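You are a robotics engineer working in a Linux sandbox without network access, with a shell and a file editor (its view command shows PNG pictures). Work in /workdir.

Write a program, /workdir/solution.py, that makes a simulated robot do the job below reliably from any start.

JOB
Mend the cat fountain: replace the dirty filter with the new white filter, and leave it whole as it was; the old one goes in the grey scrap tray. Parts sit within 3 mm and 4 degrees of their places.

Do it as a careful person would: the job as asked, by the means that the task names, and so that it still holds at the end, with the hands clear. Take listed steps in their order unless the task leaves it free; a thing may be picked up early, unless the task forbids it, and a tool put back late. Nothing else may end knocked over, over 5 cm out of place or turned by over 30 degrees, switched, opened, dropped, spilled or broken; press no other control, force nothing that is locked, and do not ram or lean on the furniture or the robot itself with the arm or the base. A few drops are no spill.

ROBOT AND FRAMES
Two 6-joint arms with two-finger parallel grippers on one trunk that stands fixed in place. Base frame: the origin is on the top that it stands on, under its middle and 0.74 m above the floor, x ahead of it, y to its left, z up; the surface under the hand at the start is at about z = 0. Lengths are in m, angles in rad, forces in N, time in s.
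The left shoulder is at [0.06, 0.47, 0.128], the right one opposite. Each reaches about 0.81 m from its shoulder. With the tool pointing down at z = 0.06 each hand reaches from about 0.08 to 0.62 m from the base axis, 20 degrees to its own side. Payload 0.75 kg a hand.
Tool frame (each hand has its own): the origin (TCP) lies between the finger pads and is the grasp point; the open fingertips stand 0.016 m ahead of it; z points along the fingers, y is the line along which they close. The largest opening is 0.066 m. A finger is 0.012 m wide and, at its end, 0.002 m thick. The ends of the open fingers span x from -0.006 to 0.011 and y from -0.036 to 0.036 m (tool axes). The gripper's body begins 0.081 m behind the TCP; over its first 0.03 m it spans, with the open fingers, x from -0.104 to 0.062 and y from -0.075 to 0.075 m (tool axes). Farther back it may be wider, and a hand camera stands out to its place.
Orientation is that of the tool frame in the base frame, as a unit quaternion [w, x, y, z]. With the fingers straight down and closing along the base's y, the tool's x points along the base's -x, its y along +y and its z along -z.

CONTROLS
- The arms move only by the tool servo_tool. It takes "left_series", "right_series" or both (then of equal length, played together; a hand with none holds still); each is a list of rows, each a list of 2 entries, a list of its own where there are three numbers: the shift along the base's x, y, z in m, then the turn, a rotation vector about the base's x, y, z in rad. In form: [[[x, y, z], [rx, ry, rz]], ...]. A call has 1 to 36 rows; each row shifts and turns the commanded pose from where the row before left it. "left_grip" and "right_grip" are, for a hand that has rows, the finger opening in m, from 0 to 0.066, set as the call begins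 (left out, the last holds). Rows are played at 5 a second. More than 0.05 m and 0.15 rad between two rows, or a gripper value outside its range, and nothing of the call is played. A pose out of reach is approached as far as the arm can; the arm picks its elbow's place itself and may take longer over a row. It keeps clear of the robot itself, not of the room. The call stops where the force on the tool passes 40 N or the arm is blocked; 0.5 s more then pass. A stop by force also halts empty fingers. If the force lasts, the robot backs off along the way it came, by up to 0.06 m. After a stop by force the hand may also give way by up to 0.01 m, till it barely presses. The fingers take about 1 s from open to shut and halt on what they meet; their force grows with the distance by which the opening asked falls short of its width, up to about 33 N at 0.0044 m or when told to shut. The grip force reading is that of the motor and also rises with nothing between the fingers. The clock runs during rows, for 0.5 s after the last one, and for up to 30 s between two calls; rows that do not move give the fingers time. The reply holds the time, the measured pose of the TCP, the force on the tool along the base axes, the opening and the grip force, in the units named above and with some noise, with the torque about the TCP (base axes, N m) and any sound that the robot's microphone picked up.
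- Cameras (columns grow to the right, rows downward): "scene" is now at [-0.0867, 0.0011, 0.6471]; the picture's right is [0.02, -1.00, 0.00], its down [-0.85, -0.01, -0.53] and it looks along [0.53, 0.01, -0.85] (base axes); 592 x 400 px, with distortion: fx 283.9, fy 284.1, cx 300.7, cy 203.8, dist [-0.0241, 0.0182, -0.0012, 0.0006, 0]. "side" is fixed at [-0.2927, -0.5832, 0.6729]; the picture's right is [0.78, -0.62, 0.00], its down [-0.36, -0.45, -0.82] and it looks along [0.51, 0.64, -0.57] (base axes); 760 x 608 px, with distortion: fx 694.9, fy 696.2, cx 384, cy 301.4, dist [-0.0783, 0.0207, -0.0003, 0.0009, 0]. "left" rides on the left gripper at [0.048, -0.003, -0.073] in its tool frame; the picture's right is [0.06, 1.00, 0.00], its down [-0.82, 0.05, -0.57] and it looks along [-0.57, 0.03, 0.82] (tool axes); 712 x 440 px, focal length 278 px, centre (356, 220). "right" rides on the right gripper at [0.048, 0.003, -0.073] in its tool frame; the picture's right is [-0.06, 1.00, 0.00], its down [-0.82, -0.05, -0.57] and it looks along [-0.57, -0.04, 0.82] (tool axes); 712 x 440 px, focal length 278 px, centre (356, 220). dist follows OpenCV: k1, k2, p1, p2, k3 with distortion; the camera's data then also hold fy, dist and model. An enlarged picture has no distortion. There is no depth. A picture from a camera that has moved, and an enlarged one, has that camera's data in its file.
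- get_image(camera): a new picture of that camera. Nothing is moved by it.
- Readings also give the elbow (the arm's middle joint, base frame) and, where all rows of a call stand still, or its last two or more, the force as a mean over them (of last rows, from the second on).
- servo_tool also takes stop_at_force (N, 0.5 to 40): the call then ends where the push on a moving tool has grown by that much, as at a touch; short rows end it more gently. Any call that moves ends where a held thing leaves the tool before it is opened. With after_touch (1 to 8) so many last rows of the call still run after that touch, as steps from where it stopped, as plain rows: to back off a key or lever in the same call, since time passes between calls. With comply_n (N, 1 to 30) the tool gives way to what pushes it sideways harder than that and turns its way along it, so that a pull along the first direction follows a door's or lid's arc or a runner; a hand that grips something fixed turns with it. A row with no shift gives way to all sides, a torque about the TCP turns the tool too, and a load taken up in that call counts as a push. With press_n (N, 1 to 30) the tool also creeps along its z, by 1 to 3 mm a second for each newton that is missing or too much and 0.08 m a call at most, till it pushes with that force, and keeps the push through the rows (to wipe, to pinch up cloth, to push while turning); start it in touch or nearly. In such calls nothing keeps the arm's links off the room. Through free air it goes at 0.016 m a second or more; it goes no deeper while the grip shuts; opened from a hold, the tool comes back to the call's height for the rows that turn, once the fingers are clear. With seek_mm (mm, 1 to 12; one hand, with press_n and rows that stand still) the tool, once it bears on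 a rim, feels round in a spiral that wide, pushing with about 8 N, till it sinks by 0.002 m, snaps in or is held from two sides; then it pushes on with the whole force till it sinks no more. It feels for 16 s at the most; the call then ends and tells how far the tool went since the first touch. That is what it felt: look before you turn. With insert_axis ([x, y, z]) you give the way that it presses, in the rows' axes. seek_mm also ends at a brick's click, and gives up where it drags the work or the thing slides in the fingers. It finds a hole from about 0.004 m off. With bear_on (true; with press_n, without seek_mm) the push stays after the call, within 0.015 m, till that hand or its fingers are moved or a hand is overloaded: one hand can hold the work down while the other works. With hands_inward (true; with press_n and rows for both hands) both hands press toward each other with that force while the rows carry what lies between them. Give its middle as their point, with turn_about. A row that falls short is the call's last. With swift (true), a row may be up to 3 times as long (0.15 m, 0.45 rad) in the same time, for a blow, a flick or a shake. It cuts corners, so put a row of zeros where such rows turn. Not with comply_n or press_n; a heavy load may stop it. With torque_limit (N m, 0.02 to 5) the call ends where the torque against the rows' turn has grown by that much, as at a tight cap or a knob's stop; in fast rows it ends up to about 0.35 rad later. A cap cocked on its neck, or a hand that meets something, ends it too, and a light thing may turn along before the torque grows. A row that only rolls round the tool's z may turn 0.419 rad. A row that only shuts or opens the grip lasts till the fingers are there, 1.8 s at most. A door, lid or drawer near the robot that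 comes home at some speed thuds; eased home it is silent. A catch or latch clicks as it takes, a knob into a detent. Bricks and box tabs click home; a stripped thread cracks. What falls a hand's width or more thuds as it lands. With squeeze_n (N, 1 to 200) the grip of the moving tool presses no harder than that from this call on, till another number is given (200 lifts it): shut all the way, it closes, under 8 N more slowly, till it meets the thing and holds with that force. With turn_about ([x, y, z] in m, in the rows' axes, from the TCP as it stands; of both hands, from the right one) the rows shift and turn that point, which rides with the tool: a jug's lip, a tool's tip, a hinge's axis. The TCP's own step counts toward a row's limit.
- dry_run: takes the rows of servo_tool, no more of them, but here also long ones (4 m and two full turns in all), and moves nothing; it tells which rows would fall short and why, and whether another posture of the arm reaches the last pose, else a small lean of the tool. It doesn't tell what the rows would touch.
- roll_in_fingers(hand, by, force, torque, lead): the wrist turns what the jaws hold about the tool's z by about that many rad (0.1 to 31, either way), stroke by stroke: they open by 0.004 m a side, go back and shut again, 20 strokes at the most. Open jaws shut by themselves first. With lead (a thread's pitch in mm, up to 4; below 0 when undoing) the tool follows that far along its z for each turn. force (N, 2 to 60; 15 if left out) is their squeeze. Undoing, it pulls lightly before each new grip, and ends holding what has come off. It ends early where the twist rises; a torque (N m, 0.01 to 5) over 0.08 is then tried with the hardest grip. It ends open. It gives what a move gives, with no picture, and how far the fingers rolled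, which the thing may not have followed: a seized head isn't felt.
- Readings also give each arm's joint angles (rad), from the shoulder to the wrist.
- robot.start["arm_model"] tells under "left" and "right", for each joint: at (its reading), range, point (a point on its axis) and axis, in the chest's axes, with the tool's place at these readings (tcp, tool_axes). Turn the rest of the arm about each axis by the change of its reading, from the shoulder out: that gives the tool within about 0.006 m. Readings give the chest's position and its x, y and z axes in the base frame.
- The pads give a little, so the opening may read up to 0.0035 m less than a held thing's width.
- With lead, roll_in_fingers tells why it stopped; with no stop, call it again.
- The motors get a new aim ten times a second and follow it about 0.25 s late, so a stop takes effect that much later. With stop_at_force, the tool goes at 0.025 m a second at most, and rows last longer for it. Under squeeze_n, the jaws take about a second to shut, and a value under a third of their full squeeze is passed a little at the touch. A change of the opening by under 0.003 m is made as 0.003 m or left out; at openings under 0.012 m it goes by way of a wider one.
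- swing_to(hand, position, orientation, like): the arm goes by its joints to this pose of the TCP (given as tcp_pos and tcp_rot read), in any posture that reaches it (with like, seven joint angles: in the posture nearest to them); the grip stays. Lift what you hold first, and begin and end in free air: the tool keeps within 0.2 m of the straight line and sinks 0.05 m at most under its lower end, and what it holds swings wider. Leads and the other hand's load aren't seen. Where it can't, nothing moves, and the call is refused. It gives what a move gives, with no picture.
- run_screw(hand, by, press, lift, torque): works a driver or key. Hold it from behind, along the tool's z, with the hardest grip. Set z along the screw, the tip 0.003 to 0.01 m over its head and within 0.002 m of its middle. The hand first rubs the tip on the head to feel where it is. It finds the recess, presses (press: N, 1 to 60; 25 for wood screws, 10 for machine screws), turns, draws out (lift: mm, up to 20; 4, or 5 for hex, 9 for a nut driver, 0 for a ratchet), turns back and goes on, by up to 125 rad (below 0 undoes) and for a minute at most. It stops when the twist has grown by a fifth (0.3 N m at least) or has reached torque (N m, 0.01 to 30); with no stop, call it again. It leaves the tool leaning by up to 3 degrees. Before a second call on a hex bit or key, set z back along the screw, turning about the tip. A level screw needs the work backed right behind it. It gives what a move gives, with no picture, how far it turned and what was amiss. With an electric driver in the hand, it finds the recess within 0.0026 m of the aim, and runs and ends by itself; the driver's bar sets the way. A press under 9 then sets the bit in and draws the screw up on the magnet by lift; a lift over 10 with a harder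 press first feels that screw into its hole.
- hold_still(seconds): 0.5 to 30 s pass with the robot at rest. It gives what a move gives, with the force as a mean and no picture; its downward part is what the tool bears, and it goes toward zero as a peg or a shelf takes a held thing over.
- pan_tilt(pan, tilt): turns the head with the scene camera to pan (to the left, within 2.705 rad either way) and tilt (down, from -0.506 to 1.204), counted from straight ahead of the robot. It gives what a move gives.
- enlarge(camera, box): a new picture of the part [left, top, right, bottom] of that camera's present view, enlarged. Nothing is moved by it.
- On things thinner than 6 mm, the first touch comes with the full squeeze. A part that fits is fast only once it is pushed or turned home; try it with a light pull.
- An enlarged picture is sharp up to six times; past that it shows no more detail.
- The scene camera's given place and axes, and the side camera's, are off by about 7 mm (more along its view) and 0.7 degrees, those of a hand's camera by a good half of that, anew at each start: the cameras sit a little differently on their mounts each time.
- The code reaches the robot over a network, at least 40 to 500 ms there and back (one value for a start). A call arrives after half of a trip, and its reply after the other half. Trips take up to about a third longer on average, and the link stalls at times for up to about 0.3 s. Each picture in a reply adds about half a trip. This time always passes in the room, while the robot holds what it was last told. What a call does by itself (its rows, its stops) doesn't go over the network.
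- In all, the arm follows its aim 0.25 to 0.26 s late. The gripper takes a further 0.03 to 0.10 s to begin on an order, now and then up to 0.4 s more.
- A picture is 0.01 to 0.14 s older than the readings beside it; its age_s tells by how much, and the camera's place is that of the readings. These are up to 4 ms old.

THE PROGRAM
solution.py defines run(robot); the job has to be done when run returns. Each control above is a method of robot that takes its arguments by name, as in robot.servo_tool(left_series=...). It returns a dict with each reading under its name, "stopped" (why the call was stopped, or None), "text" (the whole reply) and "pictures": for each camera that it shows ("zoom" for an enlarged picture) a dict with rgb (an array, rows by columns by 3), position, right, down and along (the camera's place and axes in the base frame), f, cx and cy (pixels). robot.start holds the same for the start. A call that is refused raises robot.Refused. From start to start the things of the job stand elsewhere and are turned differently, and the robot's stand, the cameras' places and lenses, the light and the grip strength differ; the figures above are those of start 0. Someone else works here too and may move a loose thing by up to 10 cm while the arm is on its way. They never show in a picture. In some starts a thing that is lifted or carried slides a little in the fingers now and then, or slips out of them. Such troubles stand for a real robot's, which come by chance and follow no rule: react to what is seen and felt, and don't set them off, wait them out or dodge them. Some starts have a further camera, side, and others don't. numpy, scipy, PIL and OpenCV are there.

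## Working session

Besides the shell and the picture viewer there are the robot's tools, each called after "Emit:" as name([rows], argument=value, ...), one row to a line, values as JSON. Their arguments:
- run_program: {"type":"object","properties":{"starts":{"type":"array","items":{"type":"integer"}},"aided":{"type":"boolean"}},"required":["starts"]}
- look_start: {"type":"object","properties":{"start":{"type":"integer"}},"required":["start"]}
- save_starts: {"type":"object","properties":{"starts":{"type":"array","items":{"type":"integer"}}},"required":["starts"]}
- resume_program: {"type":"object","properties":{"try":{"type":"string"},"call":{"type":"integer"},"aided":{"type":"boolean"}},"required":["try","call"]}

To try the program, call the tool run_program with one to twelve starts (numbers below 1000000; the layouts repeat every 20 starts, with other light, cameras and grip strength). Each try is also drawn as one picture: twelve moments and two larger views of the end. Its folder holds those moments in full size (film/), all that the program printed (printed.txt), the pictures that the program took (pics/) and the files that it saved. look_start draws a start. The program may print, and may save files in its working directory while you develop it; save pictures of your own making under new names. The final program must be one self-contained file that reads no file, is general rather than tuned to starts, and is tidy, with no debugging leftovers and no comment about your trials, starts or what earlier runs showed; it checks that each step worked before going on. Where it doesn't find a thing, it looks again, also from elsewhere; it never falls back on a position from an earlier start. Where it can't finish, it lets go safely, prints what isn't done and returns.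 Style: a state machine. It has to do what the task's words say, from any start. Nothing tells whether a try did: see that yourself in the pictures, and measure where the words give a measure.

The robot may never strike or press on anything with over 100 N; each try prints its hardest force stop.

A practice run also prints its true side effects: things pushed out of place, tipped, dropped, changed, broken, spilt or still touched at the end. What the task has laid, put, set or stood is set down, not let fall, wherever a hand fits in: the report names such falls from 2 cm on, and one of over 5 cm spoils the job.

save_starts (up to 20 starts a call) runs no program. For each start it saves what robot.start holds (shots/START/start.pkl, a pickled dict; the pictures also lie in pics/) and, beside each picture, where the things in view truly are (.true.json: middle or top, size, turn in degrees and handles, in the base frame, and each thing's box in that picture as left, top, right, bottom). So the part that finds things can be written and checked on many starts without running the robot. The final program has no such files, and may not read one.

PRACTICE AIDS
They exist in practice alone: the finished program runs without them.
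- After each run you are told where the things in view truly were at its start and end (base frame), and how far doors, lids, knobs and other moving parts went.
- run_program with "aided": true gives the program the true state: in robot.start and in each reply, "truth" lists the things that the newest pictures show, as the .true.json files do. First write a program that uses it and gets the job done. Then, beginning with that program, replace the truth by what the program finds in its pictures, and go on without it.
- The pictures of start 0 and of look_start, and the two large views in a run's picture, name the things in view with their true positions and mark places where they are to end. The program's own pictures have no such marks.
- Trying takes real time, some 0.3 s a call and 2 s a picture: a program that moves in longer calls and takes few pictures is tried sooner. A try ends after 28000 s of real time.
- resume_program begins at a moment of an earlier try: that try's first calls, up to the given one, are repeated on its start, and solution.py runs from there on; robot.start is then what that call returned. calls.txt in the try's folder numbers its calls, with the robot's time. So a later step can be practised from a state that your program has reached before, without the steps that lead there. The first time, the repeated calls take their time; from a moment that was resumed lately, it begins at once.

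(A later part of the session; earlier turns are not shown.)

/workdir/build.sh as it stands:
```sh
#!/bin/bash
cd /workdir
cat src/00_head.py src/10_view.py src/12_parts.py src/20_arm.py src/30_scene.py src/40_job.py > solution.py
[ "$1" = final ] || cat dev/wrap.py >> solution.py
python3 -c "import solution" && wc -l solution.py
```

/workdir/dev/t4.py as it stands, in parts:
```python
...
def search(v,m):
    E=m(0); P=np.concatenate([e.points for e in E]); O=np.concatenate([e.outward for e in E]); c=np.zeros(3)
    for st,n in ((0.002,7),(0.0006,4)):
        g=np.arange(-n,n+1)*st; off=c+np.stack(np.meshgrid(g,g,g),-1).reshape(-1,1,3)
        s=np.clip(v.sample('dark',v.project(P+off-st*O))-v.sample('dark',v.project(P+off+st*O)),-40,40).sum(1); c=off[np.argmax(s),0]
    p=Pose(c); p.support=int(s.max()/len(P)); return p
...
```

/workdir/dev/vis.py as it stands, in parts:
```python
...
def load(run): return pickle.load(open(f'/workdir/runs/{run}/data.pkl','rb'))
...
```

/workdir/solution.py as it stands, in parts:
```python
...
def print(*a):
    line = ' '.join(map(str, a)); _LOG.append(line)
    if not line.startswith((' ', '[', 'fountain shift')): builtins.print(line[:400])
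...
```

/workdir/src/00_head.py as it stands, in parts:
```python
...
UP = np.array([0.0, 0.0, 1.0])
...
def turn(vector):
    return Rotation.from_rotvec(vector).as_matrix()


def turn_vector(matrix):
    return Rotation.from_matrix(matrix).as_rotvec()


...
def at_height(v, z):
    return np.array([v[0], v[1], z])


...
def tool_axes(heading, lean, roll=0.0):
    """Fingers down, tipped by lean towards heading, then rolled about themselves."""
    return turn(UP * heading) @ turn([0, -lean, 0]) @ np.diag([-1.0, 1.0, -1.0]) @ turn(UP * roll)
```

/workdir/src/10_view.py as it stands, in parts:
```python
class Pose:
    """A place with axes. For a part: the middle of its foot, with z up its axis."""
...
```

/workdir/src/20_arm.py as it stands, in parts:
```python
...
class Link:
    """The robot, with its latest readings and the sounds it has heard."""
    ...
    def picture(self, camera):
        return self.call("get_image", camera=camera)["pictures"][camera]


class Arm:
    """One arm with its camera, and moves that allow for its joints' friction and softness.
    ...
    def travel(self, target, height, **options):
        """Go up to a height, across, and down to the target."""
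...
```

```bash
cd /workdir; grep -n "STOPPED" -B8 -A14 runs/020_start10/log.txt | cut -c1-210 | head -80
```

```text
117-    #159 sunk right off (-0.4 -0.9 -0.3) ang [-0.2 -0.1 -0.2] dirty (242.0 -20.0 53.5) y-76 t0 | tank (242.0 -20.0 0.5) y-76 t0
118-        step #160 z 105.6 off (0.8 0.1 -0.1) F [0.2, 0.5, 2.8] dirty (242.0 -20.0 53.5) y-76 t0
119-        step #161 z 98.6 off (0.9 -0.2 -0.4) F [0.9, 1.0, 2.3] dirty (242.0 -20.0 53.5) y-76 t0
120-        step #162 z 93.6 off (-0.0 0.0 -1.8) F [0.7, 2.1, 2.8] dirty (242.0 -20.0 53.5) y-76 t0
121-        step #163 z 89.6 off (-0.1 0.0 1.4) F [0.4, 0.4, 2.1] dirty (242.0 -20.0 53.5) y-76 t0
122-    #163 feel right reached None off (-0.1 0.0 1.4) F [0.4, 0.4, 2.1] dirty (242.0 -20.0 53.5) y-76 t0 | tank (242.0 -20.0 0.5) y-76 t0
123-    #165 fit31 hand dirty d0.012 sh 0.83 n 101 at (244.3 -24.3 56.7) yaw -17 tilt 0.2 vsguess (0.7 0.2 -1.3) err (2.3 -4.3 3.2) 0.1s
124-[236s #165] LIFT dirty filter right lean 15 open 0.0286 dirty (242.0 -20.0 53.5) y-76 t0
125:    #166 STOPPED stopped in row 7 (right hand): the held thing left the tool; the commanded pose is now the measured one
126-LIFT: the right arm stopped in row 7 (right hand): the held thing left the tool; the commanded pose is now the measured one
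127-[239s #166] RECOVER dirty filter right lean 15 open 0.0 dirty (242.0 -20.0 53.5) y-80 t0
128-[245s #170] SURVEY dirty filter right lean 15 open 0.0658 dirty (242.0 -20.0 53.5) y-80 t0
129-[252s #173] TRACE dirty filter right lean 15 open 0.0658 dirty (242.0 -20.0 53.5) y-80 t0
130-    #174 fit32 scene dirty d0.03 sh 0.00 n 0 at (558.2 40.6 12.0) yaw -3 tilt 2.8 vsguess (-17.8 -3.4 12.0) err (316.2 60.6 -41.5) 0.7s
131-    #175 fit33 scene dirty d0.03 sh 0.00 n 0 at (316.0 219.9 8.1) yaw -29 tilt 0.5 vsguess (-2.0 -4.1 8.1) err (74.0 239.9 -45.4) 0.1s
132-    #176 fit34 scene dirty d0.03 sh 0.00 n 0 at (577.6 -120.6 9.6) yaw -21 tilt 0.9 vsguess (19.6 -14.6 9.6) err (335.6 -100.6 -43.9) 0.7s
133-    #177 fit35 scene dirty d0.03 sh 0.00 n 0 at (120.5 -196.7 -4.4) yaw 2 tilt 0.1 vsguess (-17.5 -6.7 -4.4) err (-121.5 -176.7 -57.9) 0.7s
134-    #180 fit36 scene dirty d0.03 sh 0.00 n 0 at (575.2 47.7 -0.8) yaw -25 tilt 3.0 vsguess (-6.8 3.7 -0.8) err (333.2 67.7 -54.3) 0.7s
135-    #181 fit37 scene dirty d0.03 sh 0.00 n 0 at (316.4 220.8 8.4) yaw -29 tilt 0.5 vsguess (-1.6 -3.2 8.4) err (74.4 240.8 -45.1) 0.1s
136-    #182 fit38 scene dirty d0.03 sh 0.00 n 0 at (578.8 -119.4 11.6) yaw 3 tilt 1.1 vsguess (20.8 -13.4 11.6) err (336.8 -99.4 -41.9) 0.7s
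137-    #183 fit39 scene dirty d0.03 sh 0.31 n 45 at (19.9 -8.5 -37.3) yaw 21 tilt 0.4 vsguess (13.9 1.5 -37.3) err (-222.1 11.5 -90.8) 0.7s
138-    #186 fit40 scene dirty d0.03 sh 0.00 n 0 at (588.9 38.7 -14.6) yaw 4 tilt 2.3 vsguess (6.9 -5.3 -14.6) err (346.9 58.7 -68.1) 0.8s
139-    #187 fit41 scene dirty d0.03 sh 0.00 n 0 at (317.6 224.7 7.3) yaw -29 tilt 0.5 vsguess (-6.4 0.7 7.3) err (75.6 244.7 -46.2) 0.1s
--
163-        step #225 z 98.6 off (-0.5 -0.9 1.1) F [0.3, 2.0, 2.5] dirty (242.0 -20.0 53.5) y-80 t0
164-        step #226 z 93.6 off (-0.4 -1.0 0.8) F [-0.4, 2.4, 2.8] dirty (242.0 -20.0 53.5) y-80 t0
165-        step #227 z 89.6 off (-0.3 -1.3 0.6) F [-0.1, 1.5, 3.0] dirty (242.0 -20.0 53.5) y-80 t0
166-    #227 feel right reached None off (-0.3 -1.3 0.6) F [-0.1, 1.5, 3.0] dirty (242.0 -20.0 53.5) y-80 t0 | tank (242.0 -20.0 0.5) y-76 t0
167-    #229 fit57 hand dirty d0.012 sh 0.83 n 102 at (244.1 -24.3 56.6) yaw -20 tilt 0.1 vsguess (0.9 1.4 -0.2) err (1.1 -4.3 3.1) 0.1s
168-[308s #229] LIFT dirty filter right lean 15 open 0.0281 dirty (243.0 -20.0 53.5) y-80 t0
169-    #231 fit58 hand dirty d0.012 sh 0.93 n 137 at (245.2 -23.3 156.8) yaw -21 tilt 0.3 vsguess (0.6 0.2 -0.0) err (2.2 -5.3 3.3) 0.0s
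170-[312s #231] SCRAP dirty filter right lean 15 open 0.028 dirty (243.0 -18.0 153.5) y-81 t0
171:    #232 STOPPED stopped in row 5 (right hand): the held thing left the tool; the commanded pose is now the measured one
172-SCRAP: the right arm stopped in row 5 (right hand): the held thing left the tool; the commanded pose is now the measured one
173-[314s #232] RECOVER dirty filter right lean 15 open 0.0 dirty (224.0 -133.0 46.5) y-31 t64
174-[320s #236] SURVEY dirty filter right lean 15 open 0.0658 dirty (227.0 -136.0 44.5) y-30 t63
175-[324s #238] TRACE dirty filter right lean 15 open 0.0658 dirty (227.0 -136.0 44.5) y-30 t63
176-    #239 fit59 scene dirty d0.03 sh 0.00 n 0 at (574.2 47.3 -4.0) yaw -24 tilt 3.4 vsguess (-1.8 3.3 -4.0) err (347.2 183.3 -48.5) 0.7s
177-    #240 fit60 scene dirty d0.03 sh 0.00 n 0 at (316.0 219.9 8.1) yaw -29 tilt 0.5 vsguess (-2.0 -4.1 8.1) err (89.0 355.9 -36.4) 0.1s
178-    #241 fit61 scene dirty d0.03 sh 0.00 n 0 at (567.6 -111.2 -7.8) yaw 22 tilt 1.5 vsguess (3.6 -11.2 -7.8) err (340.6 24.8 -52.3) 0.7s
179-    #242 fit62 scene dirty d0.03 sh 0.00 n 0 at (119.9 -166.1 34.4) yaw 25 tilt 0.6 vsguess (-18.1 23.9 34.4) err (-107.1 -30.1 -10.1) 0.6s
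180-    #245 fit63 scene dirty d0.03 sh 0.00 n 0 at (576.4 47.8 -1.9) yaw -25 tilt 2.9 vsguess (-5.6 3.8 -1.9) err (349.4 183.8 -46.4) 0.7s
181-    #246 fit64 scene dirty d0.03 sh 0.00 n 0 at (316.5 220.8 8.4) yaw -29 tilt 0.5 vsguess (-7.5 -3.2 8.4) err (89.5 356.8 -36.1) 0.1s
182-    #247 fit65 scene dirty d0.03 sh 0.00 n 0 at (579.2 -119.6 11.3) yaw 3 tilt 1.1 vsguess (21.2 -13.6 11.3) err (352.2 16.4 -33.2) 0.7s
183-    #248 fit66 scene dirty d0.03 sh 0.34 n 47 at (20.1 -8.3 -41.4) yaw 20 tilt 0.4 vsguess (14.1 1.7 -41.4) err (-206.9 127.7 -85.9) 0.7s
184-    #251 fit67 scene dirty d0.03 sh 0.00 n 0 at (573.3 40.6 -3.2) yaw -19 tilt 2.2 vsguess (-8.7 -3.4 -3.2) err (346.3 176.6 -47.7) 0.7s
185-    #252 fit68 scene dirty d0.03 sh 0.00 n 0 at (317.4 224.6 7.5) yaw -29 tilt 0.4 vsguess (-6.6 0.6 7.5) err (90.4 360.6 -37.0) 0.1s
```

View /workdir/runs/020_start10/film.png

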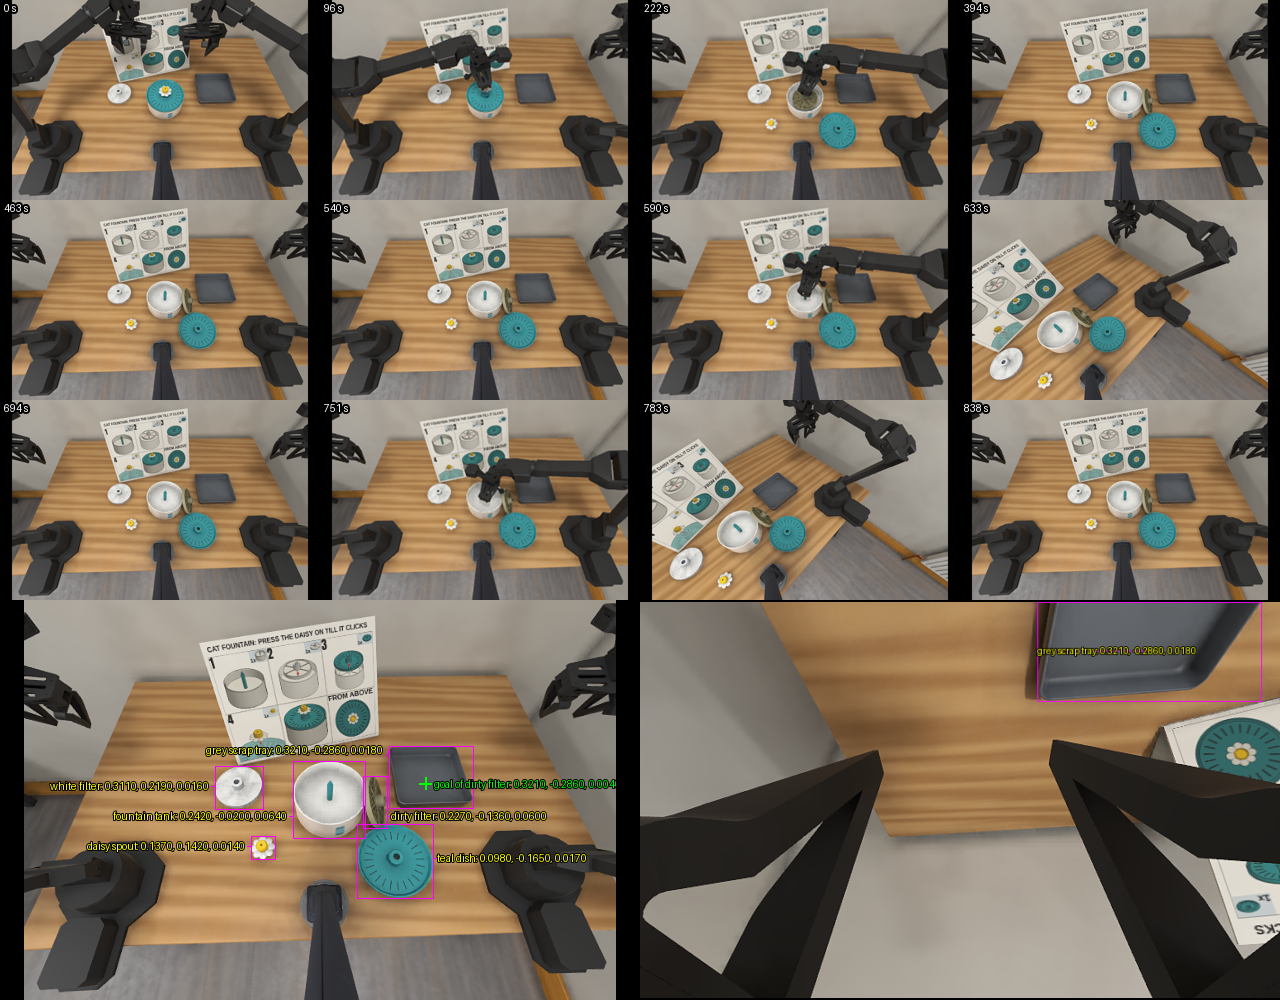

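```bash
cd /workdir && for s in 8 2; do echo == $s; grep -n "STOPPED" -B3 -A3 runs/020_start$s/log.txt | cut -c1-190; done; echo; grep -n "is not where" -B4 runs/020_start2/log.txt runs/020_start17/log.txt | cut -c1-220; echo; grep -n "TAKE white" -A22 runs/020_start12/log.txt | head -60 | cut -c1-170
```

```text
== 8
124-    #163 feel right reached None off (0.0 -0.3 -0.3) F [0.4, 1.8, 2.5] dirty (216.0 -115.0 53.5) y-86 t0 | tank (216.0 -115.0 0.5) y-86 t0
125-    #165 fit30 hand dirty d0.012 sh 0.84 n 97 at (214.3 -110.3 54.2) yaw -26 tilt 0.4 vsguess (1.0 -0.2 1.1) err (-2.7 5.7 0.7) 0.1s
126-[252s #165] LIFT dirty filter right lean 15 open 0.0272 dirty (217.0 -116.0 53.5) y-87 t0
127:    #166 STOPPED stopped in row 10 (right hand): the held thing left the tool; the commanded pose is now the measured one
128-LIFT: the right arm stopped in row 10 (right hand): the held thing left the tool; the commanded pose is now the measured one
129-[255s #166] RECOVER dirty filter right lean 15 open 0.0 dirty (216.0 -115.0 53.5) y-89 t0
130-[261s #170] SURVEY dirty filter right lean 15 open 0.066 dirty (216.0 -115.0 53.5) y-89 t0
== 2
123-    #160 feel right reached None off (0.4 -0.7 -0.2) F [0.6, 0.2, 2.0] dirty (286.0 13.0 53.5) y-100 t0 | tank (286.0 13.0 0.5) y-100 t0
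124-    #162 fit29 hand dirty d0.012 sh 0.85 n 104 at (292.0 7.9 49.3) yaw 21 tilt 0.0 vsguess (0.0 0.0 1.7) err (5.0 -5.1 -4.2) 0.1s
125-[259s #162] LIFT dirty filter right lean 15 open 0.0276 dirty (287.0 13.0 53.5) y-100 t0
126:    #163 STOPPED stopped in row 7 (right hand): the held thing left the tool; the commanded pose is now the measured one
127-LIFT: the right arm stopped in row 7 (right hand): the held thing left the tool; the commanded pose is now the measured one
128-[262s #163] RECOVER dirty filter right lean 15 open 0.0076 dirty (287.0 10.0 53.5) y-91 t0
129-[268s #167] SURVEY dirty filter right lean 15 open 0.066 dirty (287.0 11.0 53.5) y-91 t0
--
279-    #367 feel left reached None off (-0.8 0.5 0.2) F [0.2, -1.0, 3.4] dish (174.0 219.0 0.0) y-115 t0 | tank (287.0 11.0 0.5) y-100 t0
280-    #369 fit93 hand dish d0.012 sh 1.00 n 159 at (172.1 220.6 0.6) yaw 7 tilt 0.3 vsguess (1.3 -0.8 0.6) err (-0.9 2.6 0.6) 0.0s
281-[571s #369] LIFT dish left lean 15 open 0.0328 dish (173.0 218.0 0.0) y-115 t0
282:    #370 STOPPED stopped in row 5 (left hand): the held thing left the tool; the commanded pose is now the measured one
283-LIFT: the left arm stopped in row 5 (left hand): the held thing left the tool; the commanded pose is now the measured one
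284-[574s #370] RECOVER dish left lean 15 open 0.0 dish (174.0 218.0 0.0) y-116 t0
285-[580s #374] SURVEY dish left lean 15 open 0.066 dish (174.0 218.0 0.0) y-116 t0

runs/020_start2/log.txt-252-[506s #330] TAKE dish left lean 15 open 0.0656 dish (132.0 142.0 0.0) y-114 t0
runs/020_start2/log.txt-253-    #334 fit81 hand dish d0.07 sh 0.93 n 268 at (130.2 144.1 0.8) yaw -8 tilt 0.5 vsguess (-1.7 1.2 0.8) err (-1.8 2.1 0.8) 0.0s
runs/020_start2/log.txt-254-    #337 sunk left off (-0.7 1.0 -0.4) ang [ 0.  -0.1 -0.4] dish (174.0 219.0 0.0) y-115 t0 | tank (287.0 11.0 0.5) y-100 t0
runs/020_start2/log.txt-255-    #338 fit82 hand dish d0.015 sh 0.31 n 26 at (163.2 234.5 16.2) yaw -33 tilt 6.9 vsguess (34.0 90.5 15.5) err (-10.8 15.5 16.2) 0.4s
runs/020_start2/log.txt:256:TAKE: the dish is not where it was
--
runs/020_start17/log.txt-207-[422s #267] TAKE dish left lean 15 open 0.0658 dish (71.0 181.0 0.0) y-102 t0
runs/020_start17/log.txt-208-    #271 fit56 hand dish d0.07 sh 0.94 n 266 at (70.1 179.4 1.3) yaw -27 tilt 0.1 vsguess (9.5 5.0 1.3) err (-0.9 -1.6 1.3) 0.0s
runs/020_start17/log.txt-209-    #274 sunk left off (-0.1 0.5 -0.4) ang [-0.1 -0.   0.2] dish (154.0 169.0 0.0) y-103 t0 | tank (259.0 24.0 0.5) y-78 t0
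runs/020_start17/log.txt-210-    #275 fit57 hand dish d0.015 sh 0.10 n 18 at (49.7 175.4 -13.3) yaw -35 tilt 2.2 vsguess (-20.2 -4.2 -14.5) err (-104.3 6.4 -13.3) 0.3s
runs/020_start17/log.txt:211:TAKE: the dish is not where it was

192:[363s #250] TAKE white filter left lean 15 open 0.0659 white (187.0 347.0 0.5) y-106 t0
193-    #254 fit56 hand white d0.07 sh 0.87 n 138 at (174.2 343.9 1.0) yaw 19 tilt 2.5 vsguess (-12.7 3.8 1.0) err (-12.8 -3.1 0.5) 0.1s
194-    #257 sunk left off (-0.2 1.2 -0.3) ang [ 0.1  0.4 -0.1] white (187.0 347.0 0.5) y-106 t0 | tank (220.0 151.0 0.5) y-93 t0
195-    #258 fit57 hand white d0.015 sh 0.93 n 169 at (179.5 344.7 0.3) yaw 20 tilt 0.5 vsguess (0.4 1.9 -0.2) err (-7.5 -2.3 -0.2) 0.0s
196-    #260 sunk left off (-0.2 -0.1 1.0) ang [-0.4  0.1 -0.3] white (187.0 347.0 0.5) y-106 t0 | tank (220.0 151.0 0.5) y-93 t0
197-        step #261 z 49.1 off (-0.9 0.2 1.1) F [0.1, 1.5, 3.3] white (187.0 347.0 0.5) y-106 t0
198-        step #262 z 42.1 off (-1.1 0.4 7.9) F [-0.2, 0.9, 3.9] white (187.0 347.0 0.5) y-106 t0
199-    #262 feel left reached 16.9 off (-1.1 0.4 16.9) F [-0.2, 0.9, 3.9] white (187.0 347.0 0.5) y-106 t0 | tank (220.0 151.0 0.5) y-93 t0
200-TAKE: something is in the way over the white filter
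201-[381s #262] RECOVER white filter left lean 15 open 0.0519 white (187.0 347.0 0.5) y-106 t0
202-[381s #262] SURVEY white filter left lean 15 open 0.0519 white (187.0 347.0 0.5) y-106 t0
203-    #266 fit58 scene tank d0.03 sh 0.87 n 194 at (227.6 151.3 -16.4) yaw -2 tilt 0.1 vsguess (8.7 3.9 -16.4) err (7.6 0.3 -16.9) 0.0s
204-    #267 fit59 scene scrap d0.03 sh 1.00 n 96 at (290.8 -180.1 -11.9) yaw 0 tilt 0.2 vsguess (7.0 -3.6 -11.9) err (4.8 -1.1 -12.4) 0.0s
205-    #268 fit60 scene dirty d0.03 sh 0.96 n 227 at (294.9 -181.7 -8.8) yaw -37 tilt 0.1 vsguess (5.1 -2.6 -8.8) err (5.9 -1.7 -13.3) 0.1s
206-    #269 fit61 scene white d0.03 sh 0.92 n 217 at (192.0 346.2 -12.1) yaw 14 tilt 0.1 vsguess (5.1 6.1 -12.1) err (5.0 -0.8 -12.6) 0.1s
207-    #270 fit62 scene dish d0.03 sh 0.93 n 283 at (357.9 427.6 -13.0) yaw 53 tilt 0.0 vsguess (8.8 8.3 -13.0) err (5.9 -0.4 -13.0) 0.1s
208-    #271 fit63 scene daisy d0.03 sh 1.00 n 84 at (69.2 227.1 -8.6) yaw -28 tilt 0.1 vsguess (2.0 2.8 -8.6) err (4.2 -1.9 -8.6) 0.0s
209-[387s #271] CHOOSE white filter left lean 15 open 0.0659 white (187.0 347.0 0.5) y-106 t0
210-[387s #271] SIGHT white filter left lean 15 open 0.0659 white (187.0 347.0 0.5) y-106 t0
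211-    #274 fit64 hand tank d0.07 sh 0.72 n 152 at (220.1 142.2 4.2) yaw -2 tilt 2.5 vsguess (1.3 -5.2 4.2) err (0.1 -8.8 3.7) 0.3s
212-    #277 sunk left off (-0.6 0.2 1.4) ang [-0.1  0.1  0.1] white (187.0 347.0 0.5) y-106 t0 | tank (220.0 151.0 0.5) y-93 t0
213-    #278 fit65 hand tank d0.015 sh 0.87 n 122 at (212.7 149.8 2.8) yaw -2 tilt 0.3 vsguess (-2.5 -0.1 1.2) err (-7.3 -1.2 2.3) 0.0s
214:[401s #278] TAKE white filter left lean 15 open 0.0659 white (187.0 347.0 0.5) y-106 t0
215-    #282 fit66 hand white d0.07 sh 0.91 n 149 at (174.6 343.9 0.8) yaw 19 tilt 2.1 vsguess (-12.3 3.8 0.8) err (-12.4 -3.1 0.3) 0.1s
216-    #285 sunk left off (-2.2 1.8 -0.2) ang [ 0.4  0.6 -0.3] white (187.0 347.0 0.5) y-106 t0 | tank (220.0 151.0 0.5) y-93 t0
217-    #286 fit67 hand white d0.015 sh 0.93 n 169 at (178.7 345.2 0.1) yaw 20 tilt 0.5 vsguess (0.1 2.2 -0.6) err (-8.3 -1.8 -0.4) 0.0s
218-    #288 sunk left off (-1.3 1.5 -0.6) ang [0.4 0.1 0.2] white (187.0 347.0 0.5) y-106 t0 | tank (220.0 151.0 0.5) y-93 t0
219-        step #289 z 48.8 off (-1.4 1.1 3.9) F [0.7, 0.6, 4.9] white (187.0 347.0 0.5) y-106 t0
220-        step #290 z 41.8 off (-1.5 1.2 10.6) F [0.2, 0.9, 3.7] white (187.0 347.0 0.5) y-106 t0
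221-    #290 feel left reached 19.6 off (-1.5 1.2 19.6) F [0.2, 0.9, 3.7] white (187.0 347.0 0.5) y-106 t0 | tank (220.0 151.0 0.5) y-93 t0
222-TAKE: something is in the way over the white filter
223-[419s #290] RECOVER white filter left lean 15 open 0.0519 white (187.0 347.0 0.5) y-106 t0
224-[419s #290] SURVEY white filter left lean 15 open 0.0519 white (187.0 347.0 0.5) y-106 t0
225-    #294 fit68 scene tank d0.03 sh 0.88 n 195 at (227.6 151.3 -16.4) yaw -2 tilt 0.1 vsguess (8.8 3.9 -16.4) err (7.6 0.3 -16.9) 0.0s
226-    #295 fit69 scene scrap d0.03 sh 1.00 n 96 at (290.9 -180.2 -12.1) yaw 0 tilt 0.1 vsguess (7.2 -3.8 -12.1) err (4.9 -1.2 -12.6) 0.0s
227-    #296 fit70 scene dirty d0.03 sh 0.97 n 228 at (294.9 -181.7 -8.9) yaw -37 tilt 0.1 vsguess (5.1 -2.7 -8.9) err (5.9 -1.7 -13.4) 0.0s
228-    #297 fit71 scene white d0.03 sh 0.94 n 223 at (192.0 346.3 -12.2) yaw 14 tilt 0.1 vsguess (5.1 6.2 -12.2) err (5.0 -0.7 -12.7) 0.0s
229-    #298 fit72 scene dish d0.03 sh 0.95 n 289 at (357.9 427.6 -13.1) yaw 53 tilt 0.0 vsguess (8.8 8.3 -13.1) err (5.9 -0.4 -13.1) 0.0s
230-    #299 fit73 scene daisy d0.03 sh 1.00 n 84 at (69.2 227.1 -8.5) yaw -28 tilt 0.1 vsguess (2.0 2.8 -8.5) err (4.2 -1.9 -8.5) 0.0s
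231-[426s #299] CHOOSE white filter left lean 15 open 0.0659 white (187.0 347.0 0.5) y-106 t0
232-[426s #299] SIGHT white filter left lean 15 open 0.0659 white (187.0 347.0 0.5) y-106 t0
233-    #302 fit74 hand tank d0.07 sh 0.82 n 166 at (219.7 142.0 4.6) yaw -4 tilt 2.0 vsguess (0.9 -5.5 4.6) err (-0.3 -9.0 4.1) 0.0s
234-    #305 sunk left off (-0.6 0.2 -0.9) ang [ 0.3 -0.1  0. ] white (187.0 347.0 0.5) y-106 t0 | tank (220.0 151.0 0.5) y-93 t0
235-    #306 fit75 hand tank d0.015 sh 0.81 n 114 at (214.1 148.4 2.7) yaw -4 tilt 0.5 vsguess (-1.7 -0.1 0.2) err (-5.9 -2.6 2.2) 0.0s
236:[439s #306] TAKE white filter left lean 15 open 0.0659 white (187.0 347.0 0.5) y-106 t0
237-    #310 fit76 hand white d0.07 sh 0.90 n 145 at (174.2 344.2 0.9) yaw 19 tilt 2.3 vsguess (-12.7 4.1 0.9) err (-12.8 -2.8 0.4) 0.1s
238-    #313 sunk left off (-4.1 5.3 -0.4) ang [0.9 0.6 0.2] white (187.0 347.0 0.5) y-106 t0 | tank (220.0 151.0 0.5) y-93 t0
239-    #314 fit77 hand white d0.015 sh 0.91 n 168 at (179.0 345.1 -0.1) yaw 20 tilt 0.5 vsguess (0.5 2.0 -0.7) err (-8.0 -1.9 -0.6) 0.0s
240-    #316 sunk left off (-3.5 5.1 -1.6) ang [1.4 1.1 0.1] white (187.0 347.0 0.5) y-106 t0 | tank (220.0 151.0 0.5) y-93 t0
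241-        step #317 z 48.7 off (-4.7 6.0 4.7) F [-0.1, 1.7, 3.2] white (187.0 347.0 0.5) y-106 t0
242-        step #318 z 41.7 off (-4.9 6.1 11.5) F [0.3, 1.4, 3.9] white (187.0 347.0 0.5) y-106 t0
243-    #318 feel left reached 20.5 off (-4.9 6.1 20.5) F [0.3, 1.4, 3.9] white (187.0 347.0 0.5) y-106 t0 | tank (220.0 151.0 0.5) y-93 t0
244-TAKE: something is in the way over the white filter
245-[457s #318] RECOVER white filter left lean 15 open 0.0519 white (187.0 347.0 0.5) y-106 t0
246-[457s #318] SURVEY white filter left lean 15 open 0.0519 white (187.0 347.0 0.5) y-106 t0
247-    #322 fit78 scene tank d0.03 sh 0.89 n 197 at (227.6 151.3 -16.5) yaw -2 tilt 0.1 vsguess (8.8 3.9 -16.5) err (7.6 0.3 -17.0) 0.0s
248-    #323 fit79 scene scrap d0.03 sh 1.00 n 96 at (290.8 -180.2 -12.0) yaw 0 tilt 0.1 vsguess (7.1 -3.7 -12.0) err (4.8 -1.2 -12.5) 0.0s
249-    #324 fit80 scene dirty d0.03 sh 0.97 n 228 at (295.1 -181.8 -9.1) yaw -37 tilt 0.1 vsguess (5.3 -2.8 -9.1) err (6.1 -1.8 -13.6) 0.0s
250-    #325 fit81 scene white d0.03 sh 0.93 n 220 at (192.0 346.2 -12.1) yaw 14 tilt 0.1 vsguess (5.1 6.1 -12.1) err (5.0 -0.8 -12.6) 0.0s
251-    #326 fit82 scene dish d0.03 sh 0.94 n 286 at (357.8 427.5 -12.9) yaw 53 tilt 0.0 vsguess (8.7 8.2 -12.9) err (5.8 -0.5 -12.9) 0.0s
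```

View /workdir/runs/020_start12/film.png

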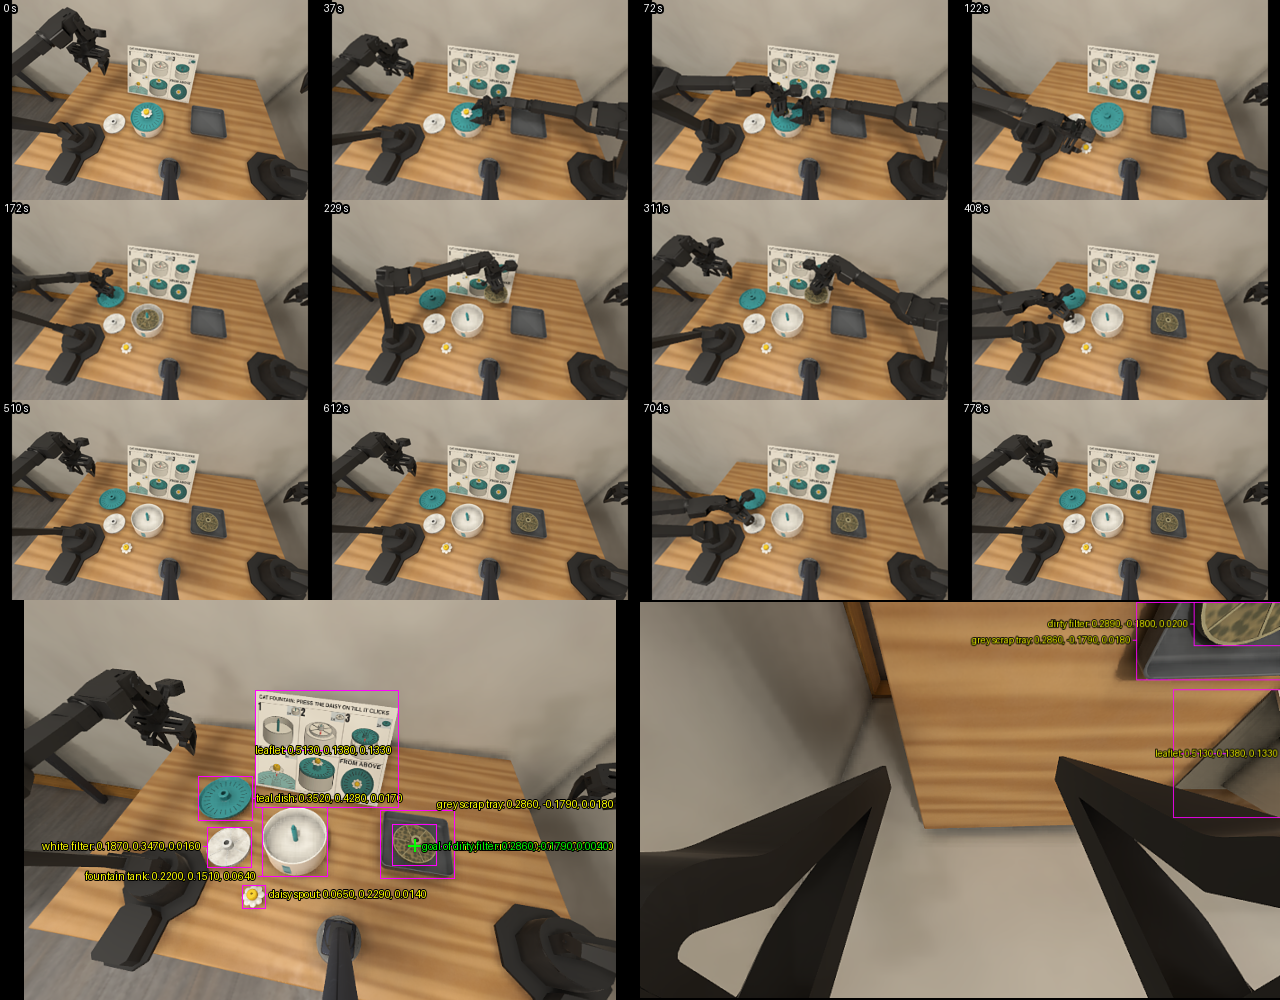

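```bash
cd /workdir && python3 - <<'EOF'
import pickle,json,numpy as np
np.set_printoptions(precision=3,suppress=True)
for s in range(20):
    S=pickle.load(open(f'shots/{s}/start.pkl','rb'))
    T={t['name']:t for t in json.load(open(f'shots/{s}/pics/000_scene.true.json'))['things']}
    m=S['arm_model']; L=np.array(m['left']['point'][1])+S['chest position']; R=np.array(m['right']['point'][1])+S['chest position']
    g=lambda n:np.array(T[n]['centre'][:2]) if n in T else np.array([np.nan]*2)
    print(s,L,R[:2],'white',g('white filter'),'%.3f'%np.linalg.norm(g('white filter')-L[:2]),'tank',g('fountain tank'),'L %.3f R %.3f'%(np.linalg.norm(g('fountain tank')-L[:2]),np.linalg.norm(g('fountain tank')-R[:2])),'tray %.3f'%np.linalg.norm(g('grey scrap tray')-R[:2]))
print(m['left']['range']); print(m['left']['axis']); print(m['left']['point'])
EOF
cat src/00_head.py src/10_view.py src/12_parts.py src/20_arm.py > solution.py; cat >> solution.py <<'EOF'
def run(robot):
    link = Link(robot); arm = Arm(link, "left")
    arm.travel(Pose(at_height(arm.shoulder + [0.25, 0, 0], 0.25), tool_axes(0, 0.26)), 0.25)
    first = True
    out = open('log.txt', 'w')
    for heading in (-0.77, 0.0):
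      for lean in (-40, -25, -10, 0, 8, 15, 30):
        line = []
        for d in (0.10, 0.12, 0.14, 0.16, 0.18, 0.20, 0.22, 0.26, 0.32):
            res = ''
            for z in (0.025, 0.19):
                p = Pose(at_height(arm.shoulder + turn(UP * heading) @ [d, 0, 0], z), tool_axes(heading, np.radians(lean)))
                here = arm.aim
                r = robot.dry_run(left_series=[[(p.pos - here.pos).tolist(), turn_vector(p.rot @ here.rot.T).tolist()]])
                if first: print({k: v for k, v in r.items() if k != 'pictures'}); first = False
                print(heading, lean, d, z, r['text'].replace('\n', ' | ')[:400], file=out)
EOF
```

```text
0 [0.06  0.47  0.128] [ 0.06 -0.47] white [0.285 0.265] 0.304 tank [0.243 0.066] L 0.444 R 0.566 tray 0.315
1 [0.06  0.47  0.128] [ 0.06 -0.47] white [0.267 0.262] 0.293 tank [0.264 0.022] L 0.492 R 0.533 tray 0.319
2 [0.06  0.47  0.128] [ 0.06 -0.47] white [0.286 0.26 ] 0.308 tank [0.286 0.013] L 0.510 R 0.533 tray 0.319
3 [0.06  0.47  0.128] [ 0.06 -0.47] white [0.288 0.334] 0.266 tank [0.187 0.108] L 0.384 R 0.592 tray 0.318
4 [0.06  0.47  0.128] [ 0.06 -0.47] white [0.323 0.201] 0.376 tank [ 0.23  -0.004] L 0.504 R 0.496 tray 0.265
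5 [0.06  0.47  0.128] [ 0.06 -0.47] white [0.283 0.241] 0.320 tank [ 0.312 -0.001] L 0.534 R 0.532 tray 0.319
6 [0.06  0.47  0.128] [ 0.06 -0.47] white [0.33  0.322] 0.308 tank [0.257 0.085] L 0.432 R 0.589 tray 0.365
7 [0.06  0.47  0.128] [ 0.06 -0.47] white [0.15  0.297] 0.195 tank [0.22 0.06] L 0.440 R 0.554 tray 0.318
8 [0.06  0.47  0.128] [ 0.06 -0.47] white [0.142 0.1  ] 0.379 tank [ 0.216 -0.113] L 0.604 R 0.390 tray 0.239
9 [0.06  0.47  0.128] [ 0.06 -0.47] white [0.276 0.326] 0.260 tank [0.226 0.179] L 0.335 R 0.670 tray 0.368
10 [0.06  0.47  0.128] [ 0.06 -0.47] white [0.311 0.219] 0.355 tank [ 0.242 -0.02 ] L 0.523 R 0.485 tray 0.319
11 [0.06  0.47  0.128] [ 0.06 -0.47] white [0.255 0.217] 0.319 tank [ 0.231 -0.06 ] L 0.557 R 0.444 tray 0.271
12 [0.06  0.47  0.128] [ 0.06 -0.47] white [0.187 0.347] 0.177 tank [0.22  0.151] L 0.357 R 0.641 tray 0.368
13 [0.06  0.47  0.128] [ 0.06 -0.47] white [0.304 0.263] 0.320 tank [0.215 0.086] L 0.414 R 0.577 tray 0.320
14 [0.06  0.47  0.128] [ 0.06 -0.47] white [0.19  0.283] 0.228 tank [0.26  0.063] L 0.454 R 0.569 tray 0.365
15 [0.06  0.47  0.128] [ 0.06 -0.47] white [0.311 0.219] 0.355 tank [0.258 0.048] L 0.466 R 0.554 tray 0.319
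16 [0.06  0.47  0.128] [ 0.06 -0.47] white [0.272 0.237] 0.315 tank [0.189 0.073] L 0.417 R 0.558 tray 0.264
17 [0.06  0.47  0.128] [ 0.06 -0.47] white [0.26  0.252] 0.296 tank [0.259 0.024] L 0.488 R 0.533 tray 0.319
18 [0.06  0.47  0.128] [ 0.06 -0.47] white [0.281 0.258] 0.306 tank [ 0.284 -0.003] L 0.523 R 0.518 tray 0.319
19 [0.06  0.47  0.128] [ 0.06 -0.47] white [0.142 0.118] 0.361 tank [ 0.25 -0.08] L 0.582 R 0.434 tray 0.239
[[-3.05433, 3.05433], [-1.81514, 1.22173], [0.0, 0.0], [0.03491, 3.10669], [-3.05433, 3.05433], [-1.8326, 2.19911], [-3.05433, 3.05433]]
[[0.0, 0.0, -1.0], [-0.0026, 1.0, 0.0], [0.0, 0.0, 0.0], [-0.0026, 1.0, 0.0], [-0.9632, -0.0025, -0.2686], [-0.0025, 1.0, -0.0003], [0.007, 0.0003, 1.0]]
[[0.06, 0.47, -0.048], [0.06, 0.47, 0.0], [0.06, 0.47, 0.0], [0.0124, 0.4699, 0.3022], [0.2051, 0.4704, 0.3559], [0.3014, 0.4706, 0.3828], [0.3007, 0.4706, 0.278]]
```

Emit:
run_program(starts=[12], aided=true)

```text
start 12: the program ran to its end; ended at 33 s after 253 calls; force stops 0; side effects: none; picture: runs/021_start12/film.png
truly, at the start (base frame, m): fountain tank middle [0.22, 0.151, 0.064], turned -93.0 degrees; white filter middle [0.187, 0.347, 0.016], turned -106.0 degrees; teal dish middle [0.22, 0.151, 0.098], turned -93.0 degrees; daisy spout middle [0.22, 0.151, 0.131], turned -93.0 degrees; scrap top [0.286, -0.179, 0.004], turned -90.0 degrees; leaflet middle [0.513, 0.138, 0.133], turned -93.0 degrees; grey scrap tray middle [0.286, -0.179, 0.018], turned -90.0 degrees
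truly, at the end (base frame, m): fountain tank middle [0.22, 0.151, 0.064], turned -93.0 degrees; white filter middle [0.187, 0.347, 0.016], turned -106.0 degrees; teal dish middle [0.22, 0.151, 0.098], turned -93.0 degrees; daisy spout middle [0.22, 0.151, 0.131], turned -93.0 degrees; scrap top [0.286, -0.179, 0.004], turned -90.0 degrees; leaflet middle [0.513, 0.138, 0.133], turned -93.0 degrees; grey scrap tray middle [0.286, -0.179, 0.018], turned -90.0 degrees
{'stopped': None, 'text': "left hand would fall short: row 1 (row 1: the arm would meet the robot's body; short by 0.091 m and 0.384 rad; no clear posture reaches the last pose from here)", 'left hand would fall short': "row 1 (row 1: the arm would meet the robot's body; short by 0.091 m and 0.384 rad; no clear posture reaches the last pose from here)", 'truth': [{'name': 'fountain tank', 'centre': [0.22, 0.151, 0.064], 'size': [0.17, 0.17, 0.127], 'yaw': -93.0, 'tilt': 0, 'foot_top_z': [0.0, 0.127]}, {'name': 'white filter', 'centre': [0.187, 0.347, 0.016], 'size': [0.124, 0.124, 0.031], 'yaw': -106.0, 'tilt': 0, 'foot_top_z': [0.0, 0.031]}, {'name': 'teal dish', 'centre': [0.22, 0.151, 0.098], 'size': [0.172, 0.172, 0.034], 'yaw': -93.0, 'tilt': 0, 'foot_top_z': [0.081, 0.115]}, {'name': 'daisy spout', 'centre': [0.22, 0.151, 0.131], 'size': [0.056, 0.056, 0.028], 'yaw': -93.0, 'tilt': 0, 'foot_top_z': [0.117, 0.145]}, {'name': 'scrap', 'top': [0.286, -0.179, 0.004], 'size': [0.176, 0.166], 'yaw': -90.0}, {'name': 'leaflet', 'centre': [0.513, 0.138, 0.133], 'size': [0.42, 0.193, 0.265], 'yaw': -93.0, 'tilt': 0, 'foot_top_z': [0.0, 0.265]}, {'name': 'grey scrap tray', 'centre': [0.286, -0.179, 0.018], 'size': [0.19, 0.18, 0.035], 'yaw': -90.0, 'tilt': 0, 'foot_top_z': [0.0, 0.035]}]}
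```

```bash
cd /workdir && ./build.sh final; python3 - <<'EOF'
import re
rows={}
for l in open('runs/021_start12/log.txt'):
    h,lean,d,z,t=l.split(' ',4)
    m=re.search(r'short by ([\d.]+) m and ([\d.]+)',t)
    why='B' if 'body' in t else 'J' if 'joint' in t or 'range' in t else 'R' if 'reach' in t.split(';')[0] else '?'
    rows.setdefault((h,z,int(lean)),[]).append(f"{why}{float(m.group(1))*1e3:3.0f}/{float(m.group(2)):.2f}" if m else '    ok   ' if 'short' not in t else t[:30])
print(' '*20,[0.10, 0.12, 0.14, 0.16, 0.18, 0.20, 0.22, 0.26, 0.32])
for k in sorted(rows): print(f"{str(k):24}",*rows[k])
EOF
cut -d' ' -f5- runs/021_start12/log.txt | sed 's/[0-9.]*//g' | sort | uniq -c
```

```text
1127 solution.py
                     [0.1, 0.12, 0.14, 0.16, 0.18, 0.2, 0.22, 0.26, 0.32]
('-0.77', '0.025', -40)  B 91/0.38 B 47/0.21     ok        ok        ok        ok        ok        ok        ok   
('-0.77', '0.025', -25)  B 89/0.31 B 23/0.09     ok        ok        ok        ok        ok        ok        ok   
('-0.77', '0.025', -10)  B 83/0.24 B 18/0.05     ok        ok        ok        ok        ok        ok        ok   
('-0.77', '0.025', 0)    B 83/0.23 B 33/0.09     ok        ok        ok        ok        ok        ok        ok   
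('-0.77', '0.025', 8)    B 81/0.21 B 47/0.12 B 16/0.05     ok        ok        ok        ok        ok        ok   
('-0.77', '0.025', 15)   B 81/0.21 B 53/0.14 B 25/0.07 B  4/0.02 B  4/0.02     ok        ok        ok        ok   
('-0.77', '0.025', 30)   B 80/0.23 B 66/0.19 B 56/0.16 B 31/0.09 B 28/0.09 B 27/0.07     ok        ok        ok   
('-0.77', '0.19', -40)       ok        ok        ok        ok        ok        ok        ok        ok        ok   
('-0.77', '0.19', -25)       ok        ok        ok        ok        ok        ok        ok        ok        ok   
('-0.77', '0.19', -10)       ok        ok        ok        ok        ok        ok        ok        ok        ok   
('-0.77', '0.19', 0)         ok        ok        ok        ok        ok        ok        ok        ok        ok   
('-0.77', '0.19', 8)         ok        ok        ok        ok        ok        ok        ok        ok        ok   
('-0.77', '0.19', 15)        ok        ok        ok        ok        ok        ok        ok        ok        ok   
('-0.77', '0.19', 30)        ok        ok        ok        ok        ok        ok        ok        ok        ok   
('0.0', '0.025', -40)    B 54/0.19 B 22/0.09     ok        ok        ok        ok        ok        ok        ok   
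('0.0', '0.025', -25)    B 51/0.14 B 12/0.04     ok        ok        ok        ok        ok        ok        ok   
('0.0', '0.025', -10)    B 48/0.09 B 18/0.04     ok        ok        ok        ok        ok        ok        ok   
('0.0', '0.025', 0)      B 52/0.05 B 26/0.04     ok        ok        ok        ok        ok        ok        ok   
('0.0', '0.025', 8)      B 55/0.02 B 32/0.02 B 16/0.00     ok        ok        ok        ok        ok        ok   
('0.0', '0.025', 15)     B 57/0.00 B 38/0.00 B 23/0.00 B  6/0.00 B  5/0.00     ok        ok        ok        ok   
('0.0', '0.025', 30)     B 63/0.05 B 53/0.05 B 40/0.04 B 27/0.04 B 26/0.04 B 18/0.02     ok        ok        ok   
('0.0', '0.19', -40)         ok        ok        ok        ok        ok        ok        ok        ok        ok   
('0.0', '0.19', -25)         ok        ok        ok        ok        ok        ok        ok        ok        ok   
('0.0', '0.19', -10)         ok        ok        ok        ok        ok        ok        ok        ok        ok   
('0.0', '0.19', 0)           ok        ok        ok        ok        ok        ok        ok        ok        ok   
('0.0', '0.19', 8)           ok        ok        ok        ok        ok        ok        ok        ok        ok   
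('0.0', '0.19', 15)          ok        ok        ok        ok        ok        ok        ok        ok        ok   
('0.0', '0.19', 30)          ok        ok        ok        ok        ok        ok        ok        ok        ok   
    208 every row is in reach
     26 left hand would fall short: row  (row : the arm would meet the robot's body; short by  m and  rad; no clear posture reaches the last pose from here)
      4 left hand would fall short: row  (row : the arm would meet the robot's body; short by  m and  rad; no clear posture reaches the last pose from here; it does with the tool turned by [, , -] rad about the base axes)
      7 left hand would fall short: row  (row : the arm would meet the robot's body; short by  m and  rad; no clear posture reaches the last pose from here; it does with the tool turned by [, , ] rad about the base axes)
      2 left hand would fall short: row  (row : the arm would meet the robot's body; short by  m and  rad; no clear posture reaches the last pose from here; it does with the tool turned by [, -, -] rad about the base axes)
      5 left hand would fall short: row  (row : the arm would meet the robot's body; short by  m and  rad; no clear posture reaches the last pose from here; it does with the tool turned by [-, , -] rad about the base axes)
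```

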